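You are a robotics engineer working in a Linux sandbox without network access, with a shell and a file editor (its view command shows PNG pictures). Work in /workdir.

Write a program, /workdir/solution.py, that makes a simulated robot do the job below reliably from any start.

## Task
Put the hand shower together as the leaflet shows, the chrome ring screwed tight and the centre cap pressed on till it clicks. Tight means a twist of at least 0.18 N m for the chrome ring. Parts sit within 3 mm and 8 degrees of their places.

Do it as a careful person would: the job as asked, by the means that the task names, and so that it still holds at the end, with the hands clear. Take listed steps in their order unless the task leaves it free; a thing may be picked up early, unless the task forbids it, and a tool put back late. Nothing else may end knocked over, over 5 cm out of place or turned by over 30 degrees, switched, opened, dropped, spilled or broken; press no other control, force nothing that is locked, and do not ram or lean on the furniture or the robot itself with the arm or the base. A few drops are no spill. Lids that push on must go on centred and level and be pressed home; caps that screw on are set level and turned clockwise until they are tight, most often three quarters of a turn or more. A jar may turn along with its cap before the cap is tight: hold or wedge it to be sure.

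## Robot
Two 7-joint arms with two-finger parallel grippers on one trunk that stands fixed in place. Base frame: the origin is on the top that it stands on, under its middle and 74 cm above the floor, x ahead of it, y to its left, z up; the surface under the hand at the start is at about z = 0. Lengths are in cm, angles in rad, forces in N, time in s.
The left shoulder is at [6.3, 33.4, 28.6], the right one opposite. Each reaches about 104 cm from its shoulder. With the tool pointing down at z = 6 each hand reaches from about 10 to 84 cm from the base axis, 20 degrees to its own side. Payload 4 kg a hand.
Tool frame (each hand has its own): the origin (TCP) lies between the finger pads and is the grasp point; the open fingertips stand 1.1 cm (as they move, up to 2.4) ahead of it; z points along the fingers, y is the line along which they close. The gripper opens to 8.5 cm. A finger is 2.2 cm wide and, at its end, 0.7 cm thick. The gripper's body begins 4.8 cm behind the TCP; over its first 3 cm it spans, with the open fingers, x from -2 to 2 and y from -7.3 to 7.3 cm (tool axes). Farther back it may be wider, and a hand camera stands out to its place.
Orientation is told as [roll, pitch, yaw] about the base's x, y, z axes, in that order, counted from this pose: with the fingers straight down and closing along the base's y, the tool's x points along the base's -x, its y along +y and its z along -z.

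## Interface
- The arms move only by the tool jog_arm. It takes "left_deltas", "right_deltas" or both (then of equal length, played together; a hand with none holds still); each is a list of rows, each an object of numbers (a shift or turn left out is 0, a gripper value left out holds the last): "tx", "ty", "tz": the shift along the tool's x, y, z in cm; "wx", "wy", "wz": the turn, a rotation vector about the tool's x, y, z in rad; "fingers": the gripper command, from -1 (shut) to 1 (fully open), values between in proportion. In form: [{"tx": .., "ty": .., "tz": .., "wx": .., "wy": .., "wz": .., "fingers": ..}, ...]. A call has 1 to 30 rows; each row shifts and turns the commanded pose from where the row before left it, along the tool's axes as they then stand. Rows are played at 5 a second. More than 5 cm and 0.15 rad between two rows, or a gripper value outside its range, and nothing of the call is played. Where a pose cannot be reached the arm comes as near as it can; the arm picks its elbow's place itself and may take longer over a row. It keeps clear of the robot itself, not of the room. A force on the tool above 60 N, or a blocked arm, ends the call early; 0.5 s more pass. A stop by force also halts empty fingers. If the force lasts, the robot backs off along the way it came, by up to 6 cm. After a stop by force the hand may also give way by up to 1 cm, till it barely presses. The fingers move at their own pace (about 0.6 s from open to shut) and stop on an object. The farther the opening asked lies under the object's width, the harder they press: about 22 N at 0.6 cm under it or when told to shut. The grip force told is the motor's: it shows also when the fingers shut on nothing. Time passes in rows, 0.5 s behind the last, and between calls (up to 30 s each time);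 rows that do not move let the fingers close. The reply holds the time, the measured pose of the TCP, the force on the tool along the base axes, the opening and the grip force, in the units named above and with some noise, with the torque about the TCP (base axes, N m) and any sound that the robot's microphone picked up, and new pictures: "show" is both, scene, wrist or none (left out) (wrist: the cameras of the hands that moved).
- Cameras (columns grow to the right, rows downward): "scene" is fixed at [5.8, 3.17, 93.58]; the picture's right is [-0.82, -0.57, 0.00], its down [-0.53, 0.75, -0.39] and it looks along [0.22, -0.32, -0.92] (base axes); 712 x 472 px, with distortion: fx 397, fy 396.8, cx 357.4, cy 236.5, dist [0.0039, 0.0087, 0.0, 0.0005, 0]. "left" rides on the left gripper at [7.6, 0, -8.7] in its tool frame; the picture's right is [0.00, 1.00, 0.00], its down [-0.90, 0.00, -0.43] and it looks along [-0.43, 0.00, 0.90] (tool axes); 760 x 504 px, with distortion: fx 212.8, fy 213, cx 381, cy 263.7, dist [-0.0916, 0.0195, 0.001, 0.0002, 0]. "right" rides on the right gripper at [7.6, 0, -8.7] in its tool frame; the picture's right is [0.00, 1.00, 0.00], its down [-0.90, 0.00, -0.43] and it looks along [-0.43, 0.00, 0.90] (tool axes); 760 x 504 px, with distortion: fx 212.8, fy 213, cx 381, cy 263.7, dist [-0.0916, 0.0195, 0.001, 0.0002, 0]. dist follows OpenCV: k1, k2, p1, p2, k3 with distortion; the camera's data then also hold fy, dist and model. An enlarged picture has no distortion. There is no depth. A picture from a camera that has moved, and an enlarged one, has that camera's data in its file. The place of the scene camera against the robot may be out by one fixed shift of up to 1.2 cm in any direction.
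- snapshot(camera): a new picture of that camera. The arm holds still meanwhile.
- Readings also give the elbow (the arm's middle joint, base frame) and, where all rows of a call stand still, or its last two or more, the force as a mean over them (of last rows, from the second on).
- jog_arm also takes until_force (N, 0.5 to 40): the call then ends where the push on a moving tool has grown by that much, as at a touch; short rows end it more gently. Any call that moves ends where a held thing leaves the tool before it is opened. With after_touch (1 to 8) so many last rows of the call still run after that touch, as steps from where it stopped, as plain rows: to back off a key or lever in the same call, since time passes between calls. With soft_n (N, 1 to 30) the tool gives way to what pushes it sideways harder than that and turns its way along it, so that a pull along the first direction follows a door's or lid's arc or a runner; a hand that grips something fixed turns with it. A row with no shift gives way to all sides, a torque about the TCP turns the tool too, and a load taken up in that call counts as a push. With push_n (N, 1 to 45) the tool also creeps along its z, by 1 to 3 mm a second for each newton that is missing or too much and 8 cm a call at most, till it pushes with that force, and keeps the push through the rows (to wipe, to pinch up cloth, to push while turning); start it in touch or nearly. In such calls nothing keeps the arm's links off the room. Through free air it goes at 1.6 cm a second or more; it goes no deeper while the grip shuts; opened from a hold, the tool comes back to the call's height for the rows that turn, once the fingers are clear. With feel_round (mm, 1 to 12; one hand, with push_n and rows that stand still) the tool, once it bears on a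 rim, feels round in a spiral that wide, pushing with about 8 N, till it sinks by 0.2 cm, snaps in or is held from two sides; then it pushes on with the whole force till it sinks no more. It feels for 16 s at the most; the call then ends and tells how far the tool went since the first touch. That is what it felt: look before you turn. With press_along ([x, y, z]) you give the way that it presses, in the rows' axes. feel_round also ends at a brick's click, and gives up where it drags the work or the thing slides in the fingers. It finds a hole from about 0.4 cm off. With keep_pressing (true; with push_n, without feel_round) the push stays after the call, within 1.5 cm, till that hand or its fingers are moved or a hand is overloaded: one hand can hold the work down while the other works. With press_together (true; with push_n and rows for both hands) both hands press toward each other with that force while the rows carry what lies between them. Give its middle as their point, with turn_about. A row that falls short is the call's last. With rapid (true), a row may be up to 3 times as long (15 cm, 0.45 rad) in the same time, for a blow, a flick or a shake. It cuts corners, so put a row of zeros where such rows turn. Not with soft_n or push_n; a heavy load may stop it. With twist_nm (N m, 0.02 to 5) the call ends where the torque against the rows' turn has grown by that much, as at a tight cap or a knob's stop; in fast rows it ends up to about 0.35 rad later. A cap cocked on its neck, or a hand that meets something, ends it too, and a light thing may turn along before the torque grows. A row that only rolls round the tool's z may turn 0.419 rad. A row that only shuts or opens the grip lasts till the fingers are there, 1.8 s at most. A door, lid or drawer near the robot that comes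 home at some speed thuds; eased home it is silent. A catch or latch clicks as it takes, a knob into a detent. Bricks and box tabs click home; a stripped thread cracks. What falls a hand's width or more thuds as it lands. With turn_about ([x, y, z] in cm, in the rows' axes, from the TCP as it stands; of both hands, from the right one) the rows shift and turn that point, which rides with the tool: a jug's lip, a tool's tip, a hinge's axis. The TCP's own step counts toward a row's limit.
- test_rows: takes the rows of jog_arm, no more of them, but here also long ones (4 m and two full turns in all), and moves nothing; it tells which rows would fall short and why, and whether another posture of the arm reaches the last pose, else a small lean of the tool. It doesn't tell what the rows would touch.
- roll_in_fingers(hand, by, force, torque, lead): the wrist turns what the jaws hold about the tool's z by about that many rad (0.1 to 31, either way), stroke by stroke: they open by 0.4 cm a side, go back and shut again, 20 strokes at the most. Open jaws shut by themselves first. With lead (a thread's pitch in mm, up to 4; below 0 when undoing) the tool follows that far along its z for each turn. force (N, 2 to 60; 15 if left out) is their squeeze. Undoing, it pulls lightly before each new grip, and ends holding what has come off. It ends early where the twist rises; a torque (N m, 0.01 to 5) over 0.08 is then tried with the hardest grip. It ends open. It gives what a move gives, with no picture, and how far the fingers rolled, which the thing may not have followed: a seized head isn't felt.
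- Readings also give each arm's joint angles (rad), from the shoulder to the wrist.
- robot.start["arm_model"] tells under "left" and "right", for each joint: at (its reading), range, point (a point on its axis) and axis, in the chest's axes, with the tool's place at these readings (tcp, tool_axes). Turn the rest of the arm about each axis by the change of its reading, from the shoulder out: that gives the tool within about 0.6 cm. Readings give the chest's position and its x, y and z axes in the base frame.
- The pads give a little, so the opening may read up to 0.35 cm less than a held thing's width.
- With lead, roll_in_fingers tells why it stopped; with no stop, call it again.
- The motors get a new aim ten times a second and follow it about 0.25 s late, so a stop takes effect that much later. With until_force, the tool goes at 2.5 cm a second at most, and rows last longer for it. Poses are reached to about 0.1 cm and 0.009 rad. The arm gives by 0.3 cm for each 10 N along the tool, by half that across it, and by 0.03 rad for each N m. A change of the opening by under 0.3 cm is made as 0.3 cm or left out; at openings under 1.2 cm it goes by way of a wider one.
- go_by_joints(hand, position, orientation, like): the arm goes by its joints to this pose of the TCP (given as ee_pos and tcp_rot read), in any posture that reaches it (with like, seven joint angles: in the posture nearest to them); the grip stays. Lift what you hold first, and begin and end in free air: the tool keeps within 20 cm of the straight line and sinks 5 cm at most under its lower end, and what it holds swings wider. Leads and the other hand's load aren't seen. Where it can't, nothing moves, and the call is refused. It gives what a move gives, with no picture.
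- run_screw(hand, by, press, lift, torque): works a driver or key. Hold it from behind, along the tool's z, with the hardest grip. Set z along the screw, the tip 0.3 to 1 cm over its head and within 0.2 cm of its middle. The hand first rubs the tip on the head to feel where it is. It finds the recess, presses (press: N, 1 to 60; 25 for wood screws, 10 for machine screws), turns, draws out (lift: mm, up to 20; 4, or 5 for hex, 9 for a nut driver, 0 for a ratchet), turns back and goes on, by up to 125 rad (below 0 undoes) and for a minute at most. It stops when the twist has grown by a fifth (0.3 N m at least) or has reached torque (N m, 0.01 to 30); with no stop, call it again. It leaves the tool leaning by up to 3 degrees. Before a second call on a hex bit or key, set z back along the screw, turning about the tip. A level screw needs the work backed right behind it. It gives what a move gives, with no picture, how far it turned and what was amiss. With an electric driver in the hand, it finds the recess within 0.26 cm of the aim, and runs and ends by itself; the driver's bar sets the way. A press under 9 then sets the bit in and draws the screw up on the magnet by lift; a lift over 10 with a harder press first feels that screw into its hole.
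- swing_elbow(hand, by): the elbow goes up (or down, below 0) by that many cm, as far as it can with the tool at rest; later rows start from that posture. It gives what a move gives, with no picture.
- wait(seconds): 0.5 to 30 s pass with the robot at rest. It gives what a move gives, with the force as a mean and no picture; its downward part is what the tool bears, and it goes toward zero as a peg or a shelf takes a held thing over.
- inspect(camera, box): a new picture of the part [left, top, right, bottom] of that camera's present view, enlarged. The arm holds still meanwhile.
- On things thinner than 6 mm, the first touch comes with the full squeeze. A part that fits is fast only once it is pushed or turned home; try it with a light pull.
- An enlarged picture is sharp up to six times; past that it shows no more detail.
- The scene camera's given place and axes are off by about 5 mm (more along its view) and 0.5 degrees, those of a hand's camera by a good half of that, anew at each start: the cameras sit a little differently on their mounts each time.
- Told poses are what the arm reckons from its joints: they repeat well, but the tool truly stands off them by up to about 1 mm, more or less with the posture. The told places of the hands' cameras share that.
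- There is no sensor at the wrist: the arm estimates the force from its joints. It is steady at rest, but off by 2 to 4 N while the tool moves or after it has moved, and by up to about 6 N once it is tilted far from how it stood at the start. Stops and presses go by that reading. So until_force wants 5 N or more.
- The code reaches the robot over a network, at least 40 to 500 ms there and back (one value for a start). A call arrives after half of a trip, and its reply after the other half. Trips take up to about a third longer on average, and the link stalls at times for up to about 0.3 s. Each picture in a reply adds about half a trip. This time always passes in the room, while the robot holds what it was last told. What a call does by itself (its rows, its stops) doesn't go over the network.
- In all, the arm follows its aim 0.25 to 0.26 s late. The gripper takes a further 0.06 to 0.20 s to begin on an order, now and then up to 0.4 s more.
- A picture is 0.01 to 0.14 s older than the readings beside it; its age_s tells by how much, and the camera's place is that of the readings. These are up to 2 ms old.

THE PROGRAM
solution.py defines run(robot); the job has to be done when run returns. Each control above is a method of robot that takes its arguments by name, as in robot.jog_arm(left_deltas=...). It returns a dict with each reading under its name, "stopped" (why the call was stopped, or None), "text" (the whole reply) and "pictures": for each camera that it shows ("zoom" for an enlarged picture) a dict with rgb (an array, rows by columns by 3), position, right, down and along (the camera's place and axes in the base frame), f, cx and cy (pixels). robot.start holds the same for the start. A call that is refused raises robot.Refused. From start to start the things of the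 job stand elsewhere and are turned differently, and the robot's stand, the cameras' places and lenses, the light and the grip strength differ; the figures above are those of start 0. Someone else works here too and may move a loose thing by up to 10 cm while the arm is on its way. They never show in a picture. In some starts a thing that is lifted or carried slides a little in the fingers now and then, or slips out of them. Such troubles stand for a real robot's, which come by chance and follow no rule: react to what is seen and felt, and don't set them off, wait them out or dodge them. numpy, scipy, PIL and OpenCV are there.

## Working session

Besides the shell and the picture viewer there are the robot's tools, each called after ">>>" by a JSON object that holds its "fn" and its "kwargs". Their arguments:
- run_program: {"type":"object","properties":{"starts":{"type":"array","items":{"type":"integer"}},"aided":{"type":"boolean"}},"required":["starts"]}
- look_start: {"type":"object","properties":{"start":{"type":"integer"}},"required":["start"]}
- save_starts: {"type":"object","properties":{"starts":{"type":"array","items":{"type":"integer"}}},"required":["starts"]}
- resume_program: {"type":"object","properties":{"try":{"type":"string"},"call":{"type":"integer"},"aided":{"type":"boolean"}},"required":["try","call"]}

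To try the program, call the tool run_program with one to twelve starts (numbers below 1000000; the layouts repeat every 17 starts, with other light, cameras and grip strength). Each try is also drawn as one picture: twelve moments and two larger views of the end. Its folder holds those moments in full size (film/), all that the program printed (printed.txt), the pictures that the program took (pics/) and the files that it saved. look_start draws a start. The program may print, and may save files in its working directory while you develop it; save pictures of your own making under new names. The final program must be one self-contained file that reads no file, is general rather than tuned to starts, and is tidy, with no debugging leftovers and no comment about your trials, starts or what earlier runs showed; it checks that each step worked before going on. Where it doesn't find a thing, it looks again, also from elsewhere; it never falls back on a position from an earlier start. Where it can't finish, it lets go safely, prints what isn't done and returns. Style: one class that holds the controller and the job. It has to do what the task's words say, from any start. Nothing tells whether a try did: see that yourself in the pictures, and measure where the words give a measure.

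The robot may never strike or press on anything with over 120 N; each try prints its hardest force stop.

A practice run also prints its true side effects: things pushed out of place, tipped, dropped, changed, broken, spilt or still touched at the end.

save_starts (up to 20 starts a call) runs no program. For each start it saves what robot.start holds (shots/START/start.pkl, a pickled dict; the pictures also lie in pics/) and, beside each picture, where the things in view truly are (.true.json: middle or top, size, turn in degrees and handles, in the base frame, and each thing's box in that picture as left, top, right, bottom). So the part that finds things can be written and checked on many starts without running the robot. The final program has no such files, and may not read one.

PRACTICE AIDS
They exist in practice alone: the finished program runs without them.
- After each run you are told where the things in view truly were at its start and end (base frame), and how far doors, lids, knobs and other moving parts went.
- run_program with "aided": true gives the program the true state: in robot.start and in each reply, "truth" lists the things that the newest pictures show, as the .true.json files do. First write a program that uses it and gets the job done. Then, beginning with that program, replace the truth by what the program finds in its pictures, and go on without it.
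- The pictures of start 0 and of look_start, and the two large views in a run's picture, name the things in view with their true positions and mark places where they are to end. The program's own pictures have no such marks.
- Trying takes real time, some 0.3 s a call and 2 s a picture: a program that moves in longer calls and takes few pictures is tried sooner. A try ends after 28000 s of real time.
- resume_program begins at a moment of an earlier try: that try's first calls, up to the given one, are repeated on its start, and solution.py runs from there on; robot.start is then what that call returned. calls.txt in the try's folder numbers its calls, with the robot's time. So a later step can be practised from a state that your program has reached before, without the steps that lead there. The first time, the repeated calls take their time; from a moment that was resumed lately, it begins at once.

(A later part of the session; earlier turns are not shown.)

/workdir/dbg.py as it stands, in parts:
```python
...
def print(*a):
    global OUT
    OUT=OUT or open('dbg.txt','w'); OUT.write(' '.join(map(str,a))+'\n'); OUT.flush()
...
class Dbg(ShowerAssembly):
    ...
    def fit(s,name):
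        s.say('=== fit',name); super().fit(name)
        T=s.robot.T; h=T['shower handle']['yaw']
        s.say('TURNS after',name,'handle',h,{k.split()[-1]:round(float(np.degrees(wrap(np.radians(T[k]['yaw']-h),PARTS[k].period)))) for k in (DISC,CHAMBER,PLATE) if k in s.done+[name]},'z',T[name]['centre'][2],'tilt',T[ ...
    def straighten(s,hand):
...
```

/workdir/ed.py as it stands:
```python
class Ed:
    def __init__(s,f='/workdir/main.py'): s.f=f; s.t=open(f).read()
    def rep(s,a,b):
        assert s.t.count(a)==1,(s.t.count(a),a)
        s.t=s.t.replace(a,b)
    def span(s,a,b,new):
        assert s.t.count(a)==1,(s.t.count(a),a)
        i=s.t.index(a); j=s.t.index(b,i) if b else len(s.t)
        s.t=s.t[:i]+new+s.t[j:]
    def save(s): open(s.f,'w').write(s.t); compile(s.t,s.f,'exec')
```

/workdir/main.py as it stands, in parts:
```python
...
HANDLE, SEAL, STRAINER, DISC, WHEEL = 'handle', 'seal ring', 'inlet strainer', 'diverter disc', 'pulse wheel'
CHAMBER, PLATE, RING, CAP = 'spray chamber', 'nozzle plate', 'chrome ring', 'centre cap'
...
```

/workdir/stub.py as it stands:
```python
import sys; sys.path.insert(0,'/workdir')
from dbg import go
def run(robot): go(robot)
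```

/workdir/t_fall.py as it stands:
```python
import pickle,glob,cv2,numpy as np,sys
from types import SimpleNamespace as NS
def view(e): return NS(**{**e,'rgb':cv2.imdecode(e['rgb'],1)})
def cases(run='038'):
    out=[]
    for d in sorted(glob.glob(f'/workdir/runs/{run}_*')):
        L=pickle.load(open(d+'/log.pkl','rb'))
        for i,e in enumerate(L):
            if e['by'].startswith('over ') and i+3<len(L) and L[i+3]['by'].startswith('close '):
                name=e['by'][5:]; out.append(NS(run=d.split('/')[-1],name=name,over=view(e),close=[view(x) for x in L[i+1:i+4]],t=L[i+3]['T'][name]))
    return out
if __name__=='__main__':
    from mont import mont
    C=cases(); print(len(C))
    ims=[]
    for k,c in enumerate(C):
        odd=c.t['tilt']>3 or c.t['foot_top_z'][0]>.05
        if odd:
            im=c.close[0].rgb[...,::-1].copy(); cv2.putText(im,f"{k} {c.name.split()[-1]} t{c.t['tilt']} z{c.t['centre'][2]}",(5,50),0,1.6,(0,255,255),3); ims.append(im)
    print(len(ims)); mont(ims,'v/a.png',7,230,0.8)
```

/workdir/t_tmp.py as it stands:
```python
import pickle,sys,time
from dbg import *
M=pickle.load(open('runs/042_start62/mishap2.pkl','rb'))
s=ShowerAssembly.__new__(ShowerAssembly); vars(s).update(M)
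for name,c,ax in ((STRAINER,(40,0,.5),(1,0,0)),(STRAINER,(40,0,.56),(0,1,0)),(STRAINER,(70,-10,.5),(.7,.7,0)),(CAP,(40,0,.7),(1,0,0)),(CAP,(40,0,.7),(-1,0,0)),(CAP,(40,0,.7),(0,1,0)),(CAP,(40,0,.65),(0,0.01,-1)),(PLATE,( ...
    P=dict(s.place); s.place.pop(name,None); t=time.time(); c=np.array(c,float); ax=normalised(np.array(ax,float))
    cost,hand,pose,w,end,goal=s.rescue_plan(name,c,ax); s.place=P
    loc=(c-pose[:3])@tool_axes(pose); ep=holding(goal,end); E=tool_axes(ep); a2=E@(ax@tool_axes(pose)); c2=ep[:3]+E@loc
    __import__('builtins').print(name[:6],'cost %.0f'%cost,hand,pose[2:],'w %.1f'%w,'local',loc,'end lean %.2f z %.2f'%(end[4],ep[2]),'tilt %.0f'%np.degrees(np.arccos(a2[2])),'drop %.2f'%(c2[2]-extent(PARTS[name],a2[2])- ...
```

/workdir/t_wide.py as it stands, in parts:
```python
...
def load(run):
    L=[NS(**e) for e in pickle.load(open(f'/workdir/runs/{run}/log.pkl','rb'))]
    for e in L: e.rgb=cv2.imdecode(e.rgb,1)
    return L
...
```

```bash
cd /workdir && python - <<'E'
from ed import Ed
e=Ed()
e.rep("np.arange(-4, 6) * 0.15, (-2.7, 2.7) if by_wall else [0],","np.arange(-4, 7) * 0.15, (-2.7, 2.7) if by_wall else [0],")
e.rep("np.clip(lean + tilt, -0.6, 1.2 if small else 1.4)","np.clip(lean + tilt, -0.7, 1.2 if small else 1.4)")
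e.rep("awkward += 40 * np.maximum(np.arccos(level) - 0.1, 0) * (not by_wall) + 12 * lean ** 2 + 4 * ends[:, 4] ** 2",
      "awkward += (40 + 80 * small) * np.maximum(np.arccos(level) - 0.1, 0) * (not by_wall)\n        awkward += 12 * lean ** 2 + 4 * ends[:, 4] ** 2")
e.save()
E
python t_tmp.py; python - <<'E'
import pickle,numpy as np,sys
sys.path.insert(0,'/workdir')
M=pickle.load(open('/workdir/runs/042_start62/mishap2.pkl','rb'))
print(M['place'],M['leaflet'],M['wall'])
E
cat t_space.py
```

```text
inlet  cost 22 left [ 2.7  -3.14 -0.6 ] w 1.0 local [0.5  0.   2.33] end lean 0.97 z 2.51 tilt 180 drop 0.59 0.7s
inlet  cost 21 left [2.63 1.57 0.75] w 1.0 local [-0.5  -0.    2.36] end lean -0.70 z 2.81 tilt 173 drop 0.25 0.6s
inlet  cost 581 right [2.65 1.05 0.15] w 1.4 local [0.5  0.   2.25] end lean -0.70 z 3.18 tilt 137 drop -0.00 0.6s
centre cost 28 right [ 2.68 -0.    0.  ] w 1.6 local [-0.9   0.    1.98] end lean 1.20 z 2.60 tilt 21 drop 0.00 0.5s
centre cost 18 left [ 2.87 -3.14 -0.6 ] w 1.6 local [ 0.5  -0.    2.28] end lean 0.97 z 2.51 tilt 0 drop 0.83 0.5s
centre cost 22 right [ 2.76 -1.57  0.75] w 1.6 local [-0.5  -0.    2.35] end lean -0.70 z 2.80 tilt 7 drop 0.44 0.5s
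centre cost 18 right [ 2.82  2.62 -0.6 ] w 1.6 local [ 0.5  -0.    2.28] end lean 1.20 z 2.60 tilt 77 drop 1.13 0.5s
nozzle cost 3 left [ 2.44 -2.62 -0.6 ] w 4.7 local [ 0.7  -0.    2.18] end lean 1.40 z 4.60 tilt 66 drop 2.45 0.4s
spray  cost 20 right [ 2.55  2.36 -0.6 ] w 4.8 local [ 0.7  -0.    1.83] end lean 1.40 z 4.60 tilt 65 drop 2.34 0.4s
chrome cost 6 left [ 3.59 -1.31 -0.6 ] w 5.8 local [0.7  0.   1.63] end lean 1.40 z 4.60 tilt 66 drop 1.43 0.4s
chrome cost 3 left [ 4.58  1.57 -0.3 ] w 5.8 local [0.53 0.   1.61] end lean 1.27 z 3.31 tilt 0 drop 1.29 0.4s
divert cost 5 left [ 4.31 -1.57 -0.6 ] w 4.8 local [ 0.7  -0.    1.83] end lean 0.97 z 2.33 tilt 180 drop 1.17 0.4s
pulse  cost 10 left [ 3.51 -1.57 -0.6 ] w 2.9 local [ 0.7  -0.    2.08] end lean 0.97 z 2.47 tilt 180 drop 1.22 0.4s
seal r cost 3 left [ 4.64 -1.57 -0.6 ] w 5.8 local [0.7  0.   1.63] end lean 0.97 z 2.22 tilt 180 drop 1.57 0.5s
seal r cost 1 left [ 5.76 -0.26  0.  ] w 0.5 local [ 0.46 -1.97  3.76] end lean 0.00 z 6.07 tilt 45 drop 0.00 0.4s
{'nozzle plate': array([36.03514741,  2.89399078,  1.55      , -1.55334303]), 'diverter disc': array([19.70315239, 13.87462135,  1.        , -2.74739603]), 'spray chamber': array([ 15.07470924, -15.29545423,   1.3       ,   0.45378561]), 'pulse wheel': array([12.3175245 , -7.16017514,  0.9       , -0.26179939]), 'centre cap': array([ 23.6554197 , -33.28246369,   1.2       ,   0.        ]), 'chrome ring': array([ 30.32872816, -49.65930601,   3.7       ,   0.        ]), 'handle': array([ 32.18663481, -20.26039944,   3.        ,   1.57174001])} (array([ 46.3, -15.7,   0. ]), np.float64(1.8041124150158794e-15)) [ 7.3e+01 -1.0e-02]
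import sys,time,pickle,numpy as np,cv2
import main
from main import *
from t_fall import cases
np.set_printoptions(precision=2,suppress=True,linewidth=200)
class S(ShowerAssembly):
    def __init__(s,c,name):
        s.random=np.random.default_rng(SEED); s.top=PARTS[HANDLE]; s.place={k:v for k,v in c.over.known.items() if k!=name}
        s.leaflet,s.wall=c.over.room[:2]; s.rack=c.over.room[2]; s.shoulder={'left':np.array([6.3,33.4,28.6]),'right':np.array([6.3,-33.4,28.6])}
SEED=0
def start(s,c,part):
    g=s.unproject(c.over,s.project(c.over,np.array(c.t['centre'],float)),part.height)
    g[:2]+=s.random.normal(size=2)*0.25*part.radius
    return g
def pos(k):
    c=C[k]; s=S(c,c.name); part=PARTS[c.name]; g=start(s,c,part); t=time.time()
    sc,p,ax=s.pose_in_space(c.close,part,g,c.over.position); t=time.time()-t
    ax=s.top_end(c.close,part,p,ax)
    tilt=np.degrees(np.arccos(ax[2])); tt=c.t['tilt']; e=p-c.t['centre']
    if c.name in REVERSIBLE: tt=min(tt,180-tt)
    bad=length(e)>.35 or abs(tilt-tt)>10
    fl=s.lies_flat(c.close,part,s.on_or_off_rack(c.close[0],part,np.append(g,0),2),2)
    return f"{k} {c.name.split()[0]} t{c.t['tilt']} f{c.t['foot_top_z'][0]} e{length(e):.2f} {tilt-tt:.0f} sc {sc:.2f} {'' if fl is None else 'FLAT'} {'BAD' if bad else ''}"
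def neg(a):
    k,name=a; c=C[k]; s=S(c,name); part=PARTS[name]
    s.place[c.name]=np.array([*c.t['centre'][:2],c.t['foot_top_z'][1],0])
    sc,p,ax=s.pose_in_space(c.close,part,start(s,c,part),c.over.position)
    t=c.close[-1].T[name]
    return name,(0 if length(p-t['centre'])<1 else round(float(sc),2),k,c.name.split()[0],round(float(length(p-c.t['centre'])),1))
if __name__=='__main__':
    import multiprocessing as mp,os
    cv2.setNumThreads(1); SEED=int(os.environ.get('SEED',0))
    C=cases()
    with mp.Pool(2) as P:
        if sys.argv[1]=='pos':
            for i,l in enumerate(P.map(pos,sorted([k for k in range(len(C)) if len(sys.argv)<3 or C[k].name.split()[0] in sys.argv[2:]],key=lambda k:C[k].name))): print('%-50s'%l,end='\n' if i%3==2 else '')
        else:
            R=P.map(neg,[(k,n) for n in STEPS for k in range(STEPS.index(n)%3,len(C),3) if C[k].name!=n])
            for n in STEPS: print(n,sorted([r for m,r in R if m==n])[::-1][:6])
```

```bash
cd /workdir && time python t_space.py pos pulse; cp main.py solution.py
```

```text
11 pulse t0 f0.0 e0.18 5 sc 0.64 FLAT             16 pulse t90 f-0.5 e0.09 -1 sc 0.41               23 pulse t0 f0.0 e0.22 5 sc 0.64 FLAT             
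28 pulse t0 f0.0 e0.24 7 sc 0.65 FLAT             39 pulse t21 f0.2 e0.18 1 sc 0.60                 45 pulse t0 f0.0 e0.16 4 sc 0.63 FLAT             
real	0m14.242s
user	0m24.606s
sys	0m2.550s
```

>>> {"fn": "run_program", "kwargs": {"starts": [100,101,102,103,104,105,106,107,108,109,110,111]}}

```text
start 100: the program ran to its end; ended at 618 s after 443 calls; force stops 0; side effects: none; picture: runs/043_start100/film.png
truly, at the start (base frame, cm): shower handle middle [50.7, 10.0, 3.4], turned -79.0 degrees; seal ring middle [19.0, 11.0, 1.3], turned 0.0 degrees; inlet strainer middle [43.1, 11.0, 0.8], turned -29.0 degrees; diverter disc middle [37.2, 11.0, 0.5], turned 117.0 degrees; pulse wheel middle [29.1, -7.9, 0.5], turned -144.0 degrees; spray chamber middle [60.6, 9.9, 0.7], turned -33.0 degrees; nozzle plate middle [27.0, 11.0, 1.4], turned 0.0 degrees; chrome ring middle [69.7, 12.9, 1.8], turned -46.0 degrees; centre cap middle [80.1, -11.4, 0.6], turned 46.0 degrees; leaflet middle [43.7, 33.3, 13.3], turned 0.0 degrees
truly, at the end (base frame, cm): shower handle middle [50.9, 10.8, 3.4], turned -82.0 degrees; seal ring middle [49.8, 18.7, 2.2], turned -1.0 degrees; inlet strainer middle [49.6, 20.1, 3.1], turned -143.0 degrees; diverter disc middle [49.8, 18.8, 3.5], turned -81.0 degrees; pulse wheel middle [49.8, 18.7, 4.5], turned -57.0 degrees; spray chamber middle [49.8, 18.8, 4.7], turned -83.0 degrees; nozzle plate middle [49.8, 18.7, 5.5], turned -78.0 degrees; chrome ring middle [49.8, 18.8, 4.2], turned -59.0 degrees; centre cap middle [49.8, 18.8, 6.5], turned 146.0 degrees; leaflet middle [43.7, 33.3, 13.3], turned 0.0 degrees

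start 101: the program ran to its end; ended at 736 s after 472 calls; force stops 0; side effects: none; picture: runs/043_start101/film.png
truly, at the start (base frame, cm): shower handle middle [16.3, -30.7, 3.4], turned 89.0 degrees; seal ring middle [31.0, 1.0, 1.3], turned -90.0 degrees; inlet strainer middle [24.1, -29.0, 0.8], turned -119.0 degrees; diverter disc middle [12.2, -12.6, 0.5], turned -130.0 degrees; pulse wheel middle [42.9, -1.7, 0.5], turned 5.0 degrees; spray chamber middle [32.9, -21.4, 0.7], turned -163.0 degrees; nozzle plate middle [29.9, -7.0, 1.4], turned -95.0 degrees; chrome ring middle [23.5, -51.0, 1.8], turned -32.0 degrees; centre cap middle [27.0, -24.9, 0.6], turned -13.0 degrees; leaflet middle [52.5, -28.8, 13.3], turned -99.0 degrees
truly, at the end (base frame, cm): shower handle middle [42.4, 12.6, 3.4], turned -33.0 degrees; seal ring middle [35.6, 16.9, 2.2], turned -96.0 degrees; inlet strainer middle [34.5, 17.7, 3.1], turned -45.0 degrees; pulse wheel middle [35.6, 16.9, 4.5], turned 17.0 degrees; spray chamber middle [35.6, 16.9, 4.7], turned 149.0 degrees; nozzle plate middle [35.6, 16.9, 5.5], turned -33.0 degrees; chrome ring middle [35.6, 16.9, 4.2], turned -40.0 degrees; centre cap middle [35.6, 16.9, 6.5], turned -16.0 degrees; leaflet middle [52.5, -28.8, 13.3], turned -99.0 degrees
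Mishap: the nozzle plate slipped out of the fingers.

start 102: the program ran to its end; ended at 971 s after 596 calls; force stops 0; side effects: none; picture: runs/043_start102/film.png
truly, at the start (base frame, cm): shower handle middle [20.5, -18.8, 3.4], turned 132.0 degrees; seal ring middle [36.0, 6.0, 1.3], turned -90.0 degrees; inlet strainer middle [44.1, -16.5, 0.8], turned -159.0 degrees; diverter disc middle [21.2, 8.5, 0.5], turned -74.0 degrees; pulse wheel middle [27.8, 5.0, 0.5], turned -76.0 degrees; spray chamber middle [37.0, -26.3, 0.7], turned -40.0 degrees; nozzle plate middle [36.3, -1.9, 1.4], turned -87.0 degrees; chrome ring middle [35.7, -36.3, 1.8], turned -53.0 degrees; centre cap middle [30.9, -53.4, 0.6], turned 124.0 degrees; leaflet middle [58.9, -31.5, 13.3], turned -88.0 degrees
truly, at the end (base frame, cm): shower handle middle [24.7, -12.2, 3.4], turned 151.0 degrees; seal ring middle [31.7, -16.1, 2.2], turned -91.0 degrees; diverter disc middle [31.7, -16.1, 3.5], turned 147.0 degrees; pulse wheel middle [31.7, -16.1, 4.5], turned -99.0 degrees; spray chamber middle [31.7, -16.1, 4.7], turned -28.0 degrees; nozzle plate middle [31.7, -16.1, 5.5], turned -25.0 degrees; chrome ring middle [31.7, -16.1, 4.2], turned -55.0 degrees; centre cap middle [31.7, -16.1, 6.5], turned 125.0 degrees; leaflet middle [58.9, -31.5, 13.3], turned -88.0 degrees
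Mishap: the nozzle plate slipped out of the fingers.
Mishap: the nozzle plate does not come to lie flat.

start 103: the program ran to its end; ended at 675 s after 460 calls; force stops 0; side effects: none; picture: runs/043_start103/film.png
truly, at the start (base frame, cm): shower handle middle [44.1, -10.8, 3.4], turned -165.0 degrees; seal ring middle [46.0, 16.0, 1.3], turned -90.0 degrees; inlet strainer middle [55.3, 9.0, 0.8], turned -61.0 degrees; diverter disc middle [26.3, 23.2, 0.5], turned -17.0 degrees; pulse wheel middle [37.8, -1.3, 0.5], turned 162.0 degrees; spray chamber middle [27.7, -25.8, 0.7], turned 46.0 degrees; nozzle plate middle [45.5, 8.4, 1.4], turned -90.0 degrees; chrome ring middle [44.0, -34.0, 1.8], turned -101.0 degrees; centre cap middle [22.1, -7.9, 0.6], turned -167.0 degrees; leaflet middle [67.7, -13.7, 13.3], turned -90.0 degrees
truly, at the end (base frame, cm): shower handle middle [44.7, -11.4, 3.4], turned -161.0 degrees; seal ring middle [52.4, -8.9, 2.2], turned -91.0 degrees; diverter disc middle [52.4, -8.9, 3.5], turned -165.0 degrees; pulse wheel middle [52.4, -8.8, 4.5], turned 153.0 degrees; spray chamber middle [52.4, -8.8, 4.7], turned 17.0 degrees; nozzle plate middle [52.4, -8.9, 5.5], turned -163.0 degrees; chrome ring middle [52.4, -8.9, 4.2], turned -84.0 degrees; centre cap middle [52.4, -8.9, 6.5], turned -159.0 degrees; leaflet middle [67.7, -13.7, 13.3], turned -90.0 degrees
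Mishap: the diverter disc has shifted in the fingers.
Mishap: the diverter disc is no longer under the fingers.

start 104: the program ran to its end; ended at 1017 s after 515 calls; force stops 0; side effects: none; picture: runs/043_start104/film.png
truly, at the start (base frame, cm): shower handle middle [56.1, 15.1, 3.4], turned 100.0 degrees; seal ring middle [76.0, -6.0, 1.3], turned 180.0 degrees; inlet strainer middle [76.1, -13.4, 0.8], turned -19.0 degrees; diverter disc middle [71.5, 15.2, 0.5], turned -107.0 degrees; pulse wheel middle [58.6, -8.4, 0.5], turned 63.0 degrees; spray chamber middle [39.3, 2.5, 0.7], turned 44.0 degrees; nozzle plate middle [68.0, -6.0, 1.4], turned 180.0 degrees; chrome ring middle [19.8, -1.1, 1.8], turned 28.0 degrees; centre cap middle [36.3, 13.5, 0.6], turned -78.0 degrees; leaflet middle [50.1, -27.0, 13.3], turned -170.0 degrees
truly, at the end (base frame, cm): shower handle middle [55.3, 14.2, 3.4], turned 110.0 degrees; seal ring middle [58.0, 6.7, 2.2], turned 168.0 degrees; diverter disc middle [58.0, 6.6, 3.5], turned 109.0 degrees; pulse wheel middle [58.0, 6.6, 4.5], turned 18.0 degrees; spray chamber middle [57.9, 6.6, 4.7], turned 110.0 degrees; nozzle plate middle [57.9, 6.6, 5.5], turned 104.0 degrees; chrome ring middle [58.0, 6.6, 4.2], turned 18.0 degrees; centre cap middle [58.0, 6.6, 6.5], turned -87.0 degrees; leaflet middle [50.1, -27.0, 13.3], turned -170.0 degrees
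Mishap: the seal ring has shifted in the fingers.
Mishap: the pulse wheel stops 2.3 cm above its seat.

start 105: the program ran to its end; ended at 835 s after 510 calls; force stops 0; side effects: none; picture: runs/043_start105/film.png
truly, at the start (base frame, cm): shower handle middle [18.8, -14.8, 3.4], turned 86.0 degrees; seal ring middle [21.2, 15.6, 1.3], turned -45.0 degrees; inlet strainer middle [37.0, 7.3, 0.8], turned -176.0 degrees; diverter disc middle [9.5, 20.7, 0.5], turned -116.0 degrees; pulse wheel middle [34.2, 26.4, 0.5], turned -62.0 degrees; spray chamber middle [46.4, -17.3, 0.7], turned 147.0 degrees; nozzle plate middle [26.9, 9.9, 1.4], turned -45.0 degrees; chrome ring middle [60.0, -28.6, 1.8], turned 90.0 degrees; centre cap middle [39.9, -20.0, 0.6], turned 173.0 degrees; leaflet middle [59.4, 10.5, 13.3], turned -46.0 degrees
truly, at the end (base frame, cm): shower handle middle [21.3, -3.9, 3.4], turned 148.0 degrees; seal ring middle [28.1, -8.1, 2.2], turned -65.0 degrees; inlet strainer middle [29.3, -8.9, 3.1], turned 88.0 degrees; pulse wheel middle [28.2, -8.1, 4.5], turned -78.0 degrees; spray chamber middle [28.1, -8.2, 4.7], turned 148.0 degrees; nozzle plate middle [28.1, -8.2, 5.5], turned -36.0 degrees; chrome ring middle [28.1, -8.1, 4.2], turned 108.0 degrees; centre cap middle [28.1, -8.1, 6.5], turned 171.0 degrees; leaflet middle [59.4, 10.5, 13.3], turned -46.0 degrees
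Mishap: the spray chamber slipped out of the fingers.
Mishap: the nozzle plate is no longer where it was seen.
Mishap: the chrome ring has shifted in the fingers.

start 106: the program ran to its end; ended at 957 s after 572 calls; force stops 0; side effects: none; picture: runs/043_start106/film.png
truly, at the start (base frame, cm): shower handle middle [19.7, -12.7, 3.4], turned 85.0 degrees; seal ring middle [36.0, 6.0, 1.3], turned -90.0 degrees; inlet strainer middle [25.9, -22.3, 0.8], turned 88.0 degrees; diverter disc middle [23.6, 17.0, 0.5], turned -7.0 degrees; pulse wheel middle [35.4, 14.4, 0.5], turned 147.0 degrees; spray chamber middle [17.8, -52.5, 0.7], turned 71.0 degrees; nozzle plate middle [36.0, -2.0, 1.4], turned -90.0 degrees; chrome ring middle [31.5, -54.7, 1.8], turned -127.0 degrees; centre cap middle [29.1, -36.8, 0.6], turned 161.0 degrees; leaflet middle [56.1, -25.6, 13.3], turned -97.0 degrees
truly, at the end (base frame, cm): shower handle middle [16.0, -12.3, 3.4], turned -179.0 degrees; seal ring middle [24.1, -12.1, 2.2], turned -89.0 degrees; inlet strainer middle [25.4, -12.1, 3.1], turned -166.0 degrees; diverter disc middle [24.1, -12.1, 3.5], turned -176.0 degrees; pulse wheel middle [24.1, -12.1, 4.5], turned 140.0 degrees; spray chamber middle [24.1, -12.1, 4.7], turned -177.0 degrees; nozzle plate middle [24.1, -12.1, 5.5], turned -177.0 degrees; chrome ring middle [24.1, -12.1, 4.2], turned -132.0 degrees; centre cap middle [24.1, -12.1, 6.5], turned 165.0 degrees; leaflet middle [56.1, -25.6, 13.3], turned -97.0 degrees
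Mishap: the diverter disc slipped out of the fingers.
Mishap: the diverter disc stops 0.7 cm above its seat.
Mishap: the spray chamber is no longer under the fingers.

start 107: the program ran to its end; ended at 555 s after 435 calls; force stops 0; side effects: none; picture: runs/043_start107/film.png
truly, at the start (base frame, cm): shower handle middle [45.1, -11.6, 3.4], turned -6.0 degrees; seal ring middle [14.0, 6.0, 1.3], turned 0.0 degrees; inlet strainer middle [49.5, 10.1, 0.8], turned 117.0 degrees; diverter disc middle [28.4, -2.7, 0.5], turned 125.0 degrees; pulse wheel middle [40.5, 12.1, 0.5], turned 152.0 degrees; spray chamber middle [58.6, -1.7, 0.7], turned -94.0 degrees; nozzle plate middle [22.3, 6.6, 1.4], turned 2.0 degrees; chrome ring middle [60.8, 12.4, 1.8], turned -104.0 degrees; centre cap middle [61.8, -13.4, 0.6], turned 56.0 degrees; leaflet middle [45.9, 28.9, 13.3], turned 4.0 degrees
truly, at the end (base frame, cm): shower handle middle [45.6, -11.0, 3.4], turned -8.0 degrees; seal ring middle [37.6, -10.0, 2.2], turned -9.0 degrees; diverter disc middle [37.6, -10.0, 3.5], turned -9.0 degrees; pulse wheel middle [37.6, -10.0, 4.5], turned 130.0 degrees; spray chamber middle [37.6, -9.9, 4.7], turned -9.0 degrees; nozzle plate middle [37.6, -9.9, 5.5], turned -4.0 degrees; chrome ring middle [37.6, -10.0, 4.2], turned -122.0 degrees; centre cap middle [37.6, -10.0, 6.5], turned 61.0 degrees; leaflet middle [45.9, 28.9, 13.3], turned 4.0 degrees

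start 108: the program ran to its end; ended at 575 s after 422 calls; force stops 0; side effects: none; picture: runs/043_start108/film.png
truly, at the start (base frame, cm): shower handle middle [57.6, -1.2, 3.4], turned -168.0 degrees; seal ring middle [19.4, 10.3, 1.3], turned -2.0 degrees; inlet strainer middle [54.2, -19.3, 0.8], turned 145.0 degrees; diverter disc middle [27.8, -7.9, 0.5], turned 174.0 degrees; pulse wheel middle [43.0, -3.2, 0.5], turned 83.0 degrees; spray chamber middle [68.0, 11.4, 0.7], turned -106.0 degrees; nozzle plate middle [27.0, 11.0, 1.4], turned 0.0 degrees; chrome ring middle [83.4, 2.1, 1.8], turned -40.0 degrees; centre cap middle [38.9, -0.2, 0.6], turned 13.0 degrees; leaflet middle [54.8, 28.6, 13.3], turned -3.0 degrees
truly, at the end (base frame, cm): shower handle middle [57.2, -1.3, 3.4], turned -172.0 degrees; seal ring middle [65.2, -0.2, 2.2], turned -11.0 degrees; inlet strainer middle [66.5, 0.0, 3.1], turned 137.0 degrees; diverter disc middle [65.2, -0.2, 3.5], turned -172.0 degrees; pulse wheel middle [65.1, -0.2, 4.5], turned 55.0 degrees; spray chamber middle [65.2, -0.2, 4.7], turned 8.0 degrees; nozzle plate middle [65.2, -0.2, 5.5], turned 9.0 degrees; chrome ring middle [65.2, -0.2, 4.2], turned -119.0 degrees; centre cap middle [65.2, -0.2, 6.5], turned 7.0 degrees; leaflet middle [54.8, 28.6, 13.3], turned -3.0 degrees

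start 109: the program ran to its end; ended at 813 s after 483 calls; force stops 0; side effects: none; picture: runs/043_start109/film.png
truly, at the start (base frame, cm): shower handle middle [67.2, 2.0, 3.4], turned 31.0 degrees; seal ring middle [29.5, 10.4, 1.3], turned 0.0 degrees; inlet strainer middle [18.8, 15.0, 0.8], turned 133.0 degrees; diverter disc middle [50.3, -4.6, 0.5], turned 96.0 degrees; pulse wheel middle [50.5, 5.2, 0.5], turned -111.0 degrees; spray chamber middle [89.3, 3.0, 0.7], turned -155.0 degrees; nozzle plate middle [37.0, 12.2, 1.4], turned 0.0 degrees; chrome ring middle [47.9, 14.7, 1.8], turned 18.0 degrees; centre cap middle [84.3, -13.7, 0.6], turned 126.0 degrees; leaflet middle [59.9, 30.5, 13.3], turned 1.0 degrees
truly, at the end (base frame, cm): shower handle middle [44.3, -19.2, 3.4], turned -58.0 degrees; seal ring middle [40.1, -12.3, 2.2], turned 0.0 degrees; inlet strainer middle [39.3, -11.2, 3.1], turned 179.0 degrees; diverter disc middle [40.0, -12.4, 3.5], turned -57.0 degrees; pulse wheel middle [40.0, -12.3, 4.5], turned -101.0 degrees; spray chamber middle [40.0, -12.4, 4.7], turned 121.0 degrees; nozzle plate middle [40.0, -12.4, 5.5], turned -60.0 degrees; chrome ring middle [40.0, -12.4, 4.2], turned 2.0 degrees; centre cap middle [40.0, -12.4, 6.5], turned -172.0 degrees; leaflet middle [59.9, 30.5, 13.3], turned 1.0 degrees
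Mishap: the seal ring slipped out of the fingers.

start 110: the program ran to its end; ended at 770 s after 494 calls; force stops 0; side effects: none; picture: runs/043_start110/film.png
truly, at the start (base frame, cm): shower handle middle [16.5, -17.7, 3.4], turned -126.0 degrees; seal ring middle [17.7, 19.1, 1.3], turned -45.0 degrees; inlet strainer middle [28.7, -17.0, 0.8], turned 32.0 degrees; diverter disc middle [27.8, 27.8, 0.5], turned 41.0 degrees; pulse wheel middle [38.4, -0.2, 0.5], turned 129.0 degrees; spray chamber middle [46.4, -21.8, 0.7], turned -72.0 degrees; nozzle plate middle [22.7, 12.8, 1.4], turned -46.0 degrees; chrome ring middle [39.2, -12.1, 1.8], turned 127.0 degrees; centre cap middle [28.7, -31.1, 0.6], turned 149.0 degrees; leaflet middle [56.1, 8.1, 13.3], turned -45.0 degrees
truly, at the end (base frame, cm): shower handle middle [21.1, -3.2, 3.4], turned 151.0 degrees; seal ring middle [28.1, -7.1, 2.2], turned -67.0 degrees; diverter disc middle [28.1, -7.1, 3.5], turned 151.0 degrees; pulse wheel middle [28.1, -7.1, 4.5], turned 147.0 degrees; spray chamber middle [28.1, -7.1, 4.7], turned -30.0 degrees; nozzle plate middle [28.1, -7.1, 5.5], turned -31.0 degrees; chrome ring middle [28.1, -7.1, 4.2], turned 115.0 degrees; centre cap middle [28.1, -7.1, 6.5], turned 150.0 degrees; leaflet middle [56.1, 8.1, 13.3], turned -45.0 degrees
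Mishap: the seal ring slipped out of the fingers.

start 111: the program ran to its end; ended at 875 s after 546 calls; force stops 0; side effects: none; picture: runs/043_start111/film.png
truly, at the start (base frame, cm): shower handle middle [24.7, -8.4, 3.4], turned -34.0 degrees; seal ring middle [14.1, 22.6, 1.3], turned -45.0 degrees; inlet strainer middle [36.1, -16.9, 0.8], turned 101.0 degrees; diverter disc middle [30.9, 11.7, 0.5], turned 79.0 degrees; pulse wheel middle [11.9, 13.3, 0.5], turned 86.0 degrees; spray chamber middle [44.5, -4.1, 0.7], turned -74.0 degrees; nozzle plate middle [20.1, 17.2, 1.4], turned -36.0 degrees; chrome ring middle [35.5, 1.0, 1.8], turned -46.0 degrees; centre cap middle [43.6, -21.8, 0.6], turned 145.0 degrees; leaflet middle [49.7, 20.1, 13.3], turned -50.0 degrees
truly, at the end (base frame, cm): shower handle middle [25.1, -8.0, 3.4], turned -35.0 degrees; seal ring middle [18.5, -3.4, 2.2], turned 40.0 degrees; inlet strainer middle [17.4, -2.6, 3.1], turned 115.0 degrees; diverter disc middle [18.5, -3.4, 3.5], turned -35.0 degrees; spray chamber middle [18.5, -3.4, 4.7], turned -35.0 degrees; nozzle plate middle [18.5, -3.4, 5.5], turned -34.0 degrees; chrome ring middle [18.5, -3.4, 4.2], turned -46.0 degrees; centre cap middle [18.5, -3.4, 6.5], turned 141.0 degrees; leaflet middle [49.7, 20.1, 13.3], turned -50.0 degrees
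Mishap: the seal ring slipped out of the fingers.
Mishap: the diverter disc stops 0.6 cm above its seat.
Mishap: the pulse wheel has shifted in the fingers.
```

View /workdir/runs/043_start102/film.png

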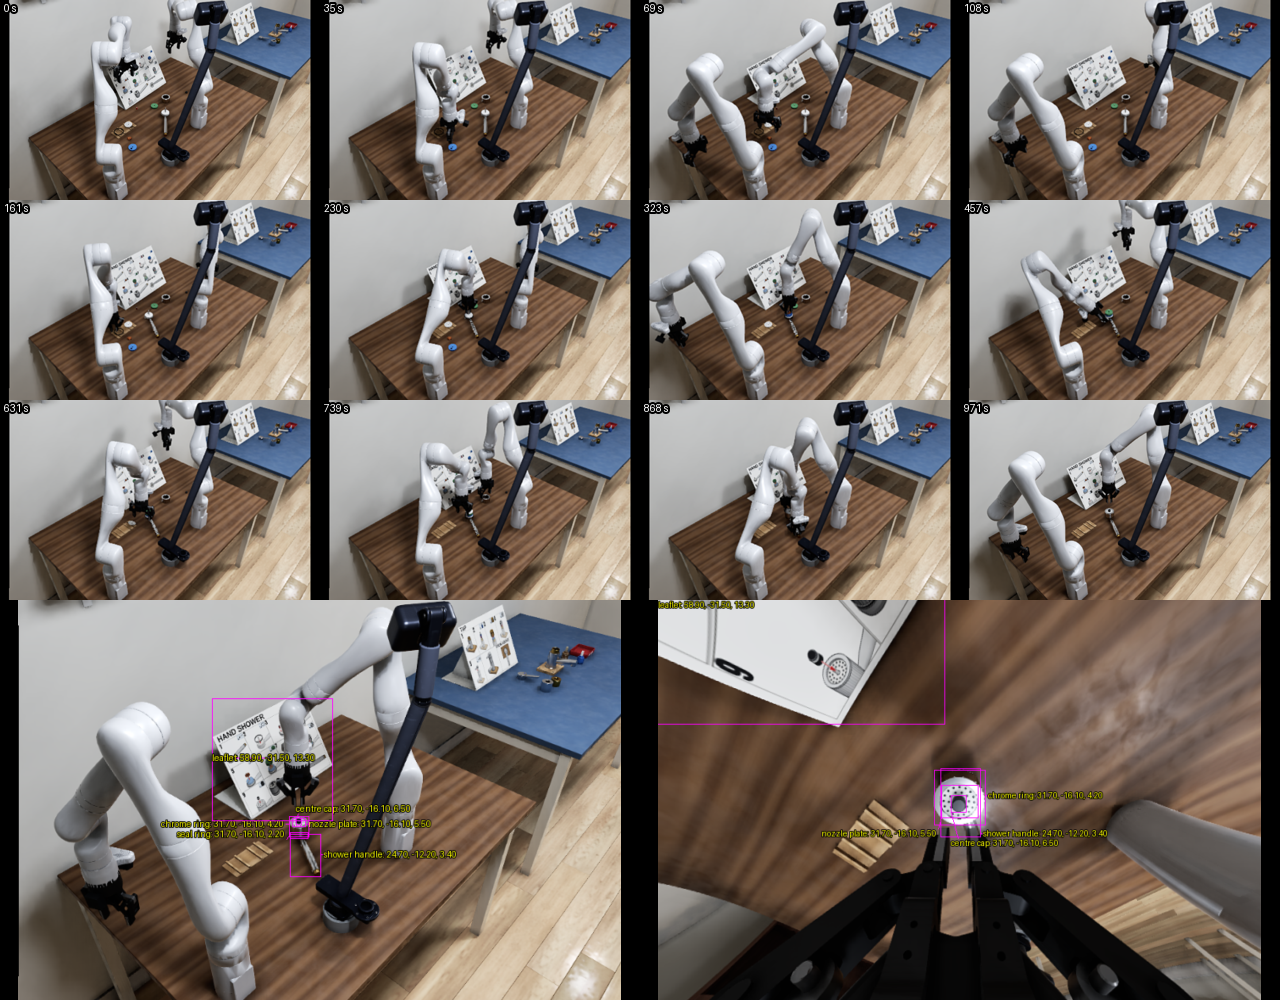

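```bash
cd /workdir && cp main.py main_v8.py && python - <<'E'
from ed import Ed
e=Ed('/workdir/dbg.py')
e.rep("for k in (DISC,CHAMBER,PLATE) if k in s.done+[name]}","for k in (DISC,WHEEL,CHAMBER,PLATE) if k in s.done+[name]}")
e.save()
E
cp stub.py solution.py; cat rep2.py; ls runs/043_start102 runs/043_start102/pics | head -30
```

```text
import sys,re
L=open(f'/workdir/runs/{sys.argv[1]}/dbg.txt').read().split('\n'); n=0; lim=int(sys.argv[2]) if len(sys.argv)>2 else 60
frm=sys.argv[3] if len(sys.argv)>3 else ''
on=not frm; last=None
for l in L:
    on=on or frm in l
    if on and re.search('RESCUE|RECOVERED|DROP |PRINT|SLIP|TEXT|blocked|TURNS',l) and 'DROPPED' not in l:
        l=re.sub(r'\s+',' ',l); l=re.sub(r' < (fit|insist|bring|recover):.*','',l); l=re.sub(r' t\d+\]',']',l); l=re.sub(r'TURNS after (\w+).*z ',r'OK \1 z ',l)
        if l!=last: print(l[:170]); n+=1
        last=l
        if n>=lim: break
runs/043_start102:
calls.txt
film
film.png
pics
printed.txt
solution.py

runs/043_start102/pics:
000_left.json
000_left.png
000_right.json
000_right.png
000_scene.json
000_scene.png
002_zoom.json
002_zoom.png
003_zoom.json
003_zoom.png
004_zoom.json
004_zoom.png
005_zoom.json
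005_zoom.png
006_zoom.json
006_zoom.png
007_zoom.json
007_zoom.png
008_zoom.json
008_zoom.png
010_zoom.json
```

>>> {"fn": "run_program", "kwargs": {"starts": [100,102,104,107], "aided": true}}

```text
start 100: the program ran to its end; ended at 703 s after 501 calls; force stops 0; side effects: none; picture: runs/044_start100/film.png
truly, at the start (base frame, cm): shower handle middle [50.7, 10.0, 3.4], turned -79.0 degrees; seal ring middle [19.0, 11.0, 1.3], turned 0.0 degrees; inlet strainer middle [43.1, 11.0, 0.8], turned -29.0 degrees; diverter disc middle [37.2, 11.0, 0.5], turned 117.0 degrees; pulse wheel middle [29.1, -7.9, 0.5], turned -144.0 degrees; spray chamber middle [60.6, 9.9, 0.7], turned -33.0 degrees; nozzle plate middle [27.0, 11.0, 1.4], turned 0.0 degrees; chrome ring middle [69.7, 12.9, 1.8], turned -46.0 degrees; centre cap middle [80.1, -11.4, 0.6], turned 46.0 degrees; leaflet middle [43.7, 33.3, 13.3], turned 0.0 degrees
truly, at the end (base frame, cm): shower handle middle [51.0, 10.8, 3.4], turned -80.0 degrees; seal ring middle [49.6, 18.7, 2.2], turned -9.0 degrees; inlet strainer middle [49.3, 20.0, 3.1], turned -116.0 degrees; diverter disc middle [49.5, 18.7, 3.5], turned -83.0 degrees; pulse wheel middle [49.5, 18.7, 4.5], turned -75.0 degrees; spray chamber middle [49.5, 18.7, 4.7], turned -79.0 degrees; nozzle plate middle [49.5, 18.7, 5.5], turned -80.0 degrees; chrome ring middle [49.5, 18.7, 4.2], turned -63.0 degrees; centre cap middle [49.5, 18.7, 6.5], turned 147.0 degrees; leaflet middle [43.7, 33.3, 13.3], turned 0.0 degrees

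start 102: the program ran to its end; ended at 719 s after 466 calls; force stops 0; side effects: none; picture: runs/044_start102/film.png
truly, at the start (base frame, cm): shower handle middle [20.5, -18.8, 3.4], turned 132.0 degrees; seal ring middle [36.0, 6.0, 1.3], turned -90.0 degrees; inlet strainer middle [44.1, -16.5, 0.8], turned -159.0 degrees; diverter disc middle [21.2, 8.5, 0.5], turned -74.0 degrees; pulse wheel middle [27.8, 5.0, 0.5], turned -76.0 degrees; spray chamber middle [37.0, -26.3, 0.7], turned -40.0 degrees; nozzle plate middle [36.3, -1.9, 1.4], turned -87.0 degrees; chrome ring middle [35.7, -36.3, 1.8], turned -53.0 degrees; centre cap middle [30.9, -53.4, 0.6], turned 124.0 degrees; leaflet middle [58.9, -31.5, 13.3], turned -88.0 degrees
truly, at the end (base frame, cm): shower handle middle [25.7, -11.6, 3.4], turned 144.0 degrees; seal ring middle [32.2, -16.4, 2.2], turned -99.0 degrees; diverter disc middle [32.2, -16.3, 3.5], turned 146.0 degrees; pulse wheel middle [32.2, -16.3, 4.5], turned -78.0 degrees; spray chamber middle [32.2, -16.3, 4.7], turned -38.0 degrees; nozzle plate middle [32.2, -16.4, 5.5], turned -36.0 degrees; chrome ring middle [32.2, -16.4, 4.2], turned -58.0 degrees; centre cap middle [32.2, -16.4, 6.5], turned 133.0 degrees; leaflet middle [58.9, -31.5, 13.3], turned -88.0 degrees

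start 104: the program ran to its end; ended at 1152 s after 583 calls; force stops 0; side effects: none; picture: runs/044_start104/film.png
truly, at the start (base frame, cm): shower handle middle [56.1, 15.1, 3.4], turned 100.0 degrees; seal ring middle [76.0, -6.0, 1.3], turned 180.0 degrees; inlet strainer middle [76.1, -13.4, 0.8], turned -19.0 degrees; diverter disc middle [71.5, 15.2, 0.5], turned -107.0 degrees; pulse wheel middle [58.6, -8.4, 0.5], turned 63.0 degrees; spray chamber middle [39.3, 2.5, 0.7], turned 44.0 degrees; nozzle plate middle [68.0, -6.0, 1.4], turned 180.0 degrees; chrome ring middle [19.8, -1.1, 1.8], turned 28.0 degrees; centre cap middle [36.3, 13.5, 0.6], turned -78.0 degrees; leaflet middle [50.1, -27.0, 13.3], turned -170.0 degrees
truly, at the end (base frame, cm): shower handle middle [57.0, 14.9, 3.4], turned 102.0 degrees; seal ring middle [58.7, 7.0, 2.2], turned 179.0 degrees; diverter disc middle [58.7, 7.1, 3.5], turned 105.0 degrees; pulse wheel middle [58.7, 7.1, 4.5], turned 55.0 degrees; spray chamber middle [58.7, 7.0, 4.7], turned 101.0 degrees; nozzle plate middle [58.7, 7.1, 5.5], turned 103.0 degrees; chrome ring middle [58.7, 7.1, 4.2], turned 20.0 degrees; centre cap middle [58.7, 7.1, 6.5], turned -81.0 degrees; leaflet middle [50.1, -27.0, 13.3], turned -170.0 degrees

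start 107: the program ran to its end; ended at 544 s after 419 calls; force stops 0; side effects: none; picture: runs/044_start107/film.png
truly, at the start (base frame, cm): shower handle middle [45.1, -11.6, 3.4], turned -6.0 degrees; seal ring middle [14.0, 6.0, 1.3], turned 0.0 degrees; inlet strainer middle [49.5, 10.1, 0.8], turned 117.0 degrees; diverter disc middle [28.4, -2.7, 0.5], turned 125.0 degrees; pulse wheel middle [40.5, 12.1, 0.5], turned 152.0 degrees; spray chamber middle [58.6, -1.7, 0.7], turned -94.0 degrees; nozzle plate middle [22.3, 6.6, 1.4], turned 2.0 degrees; chrome ring middle [60.8, 12.4, 1.8], turned -104.0 degrees; centre cap middle [61.8, -13.4, 0.6], turned 56.0 degrees; leaflet middle [45.9, 28.9, 13.3], turned 4.0 degrees
truly, at the end (base frame, cm): shower handle middle [45.1, -11.3, 3.4], turned -7.0 degrees; seal ring middle [37.1, -10.3, 2.2], turned -7.0 degrees; diverter disc middle [37.1, -10.4, 3.5], turned -9.0 degrees; pulse wheel middle [37.2, -10.4, 4.5], turned 126.0 degrees; spray chamber middle [37.1, -10.4, 4.7], turned -7.0 degrees; nozzle plate middle [37.1, -10.4, 5.5], turned -4.0 degrees; chrome ring middle [37.1, -10.4, 4.2], turned -120.0 degrees; centre cap middle [37.1, -10.4, 6.5], turned 62.0 degrees; leaflet middle [45.9, 28.9, 13.3], turned 4.0 degrees
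```

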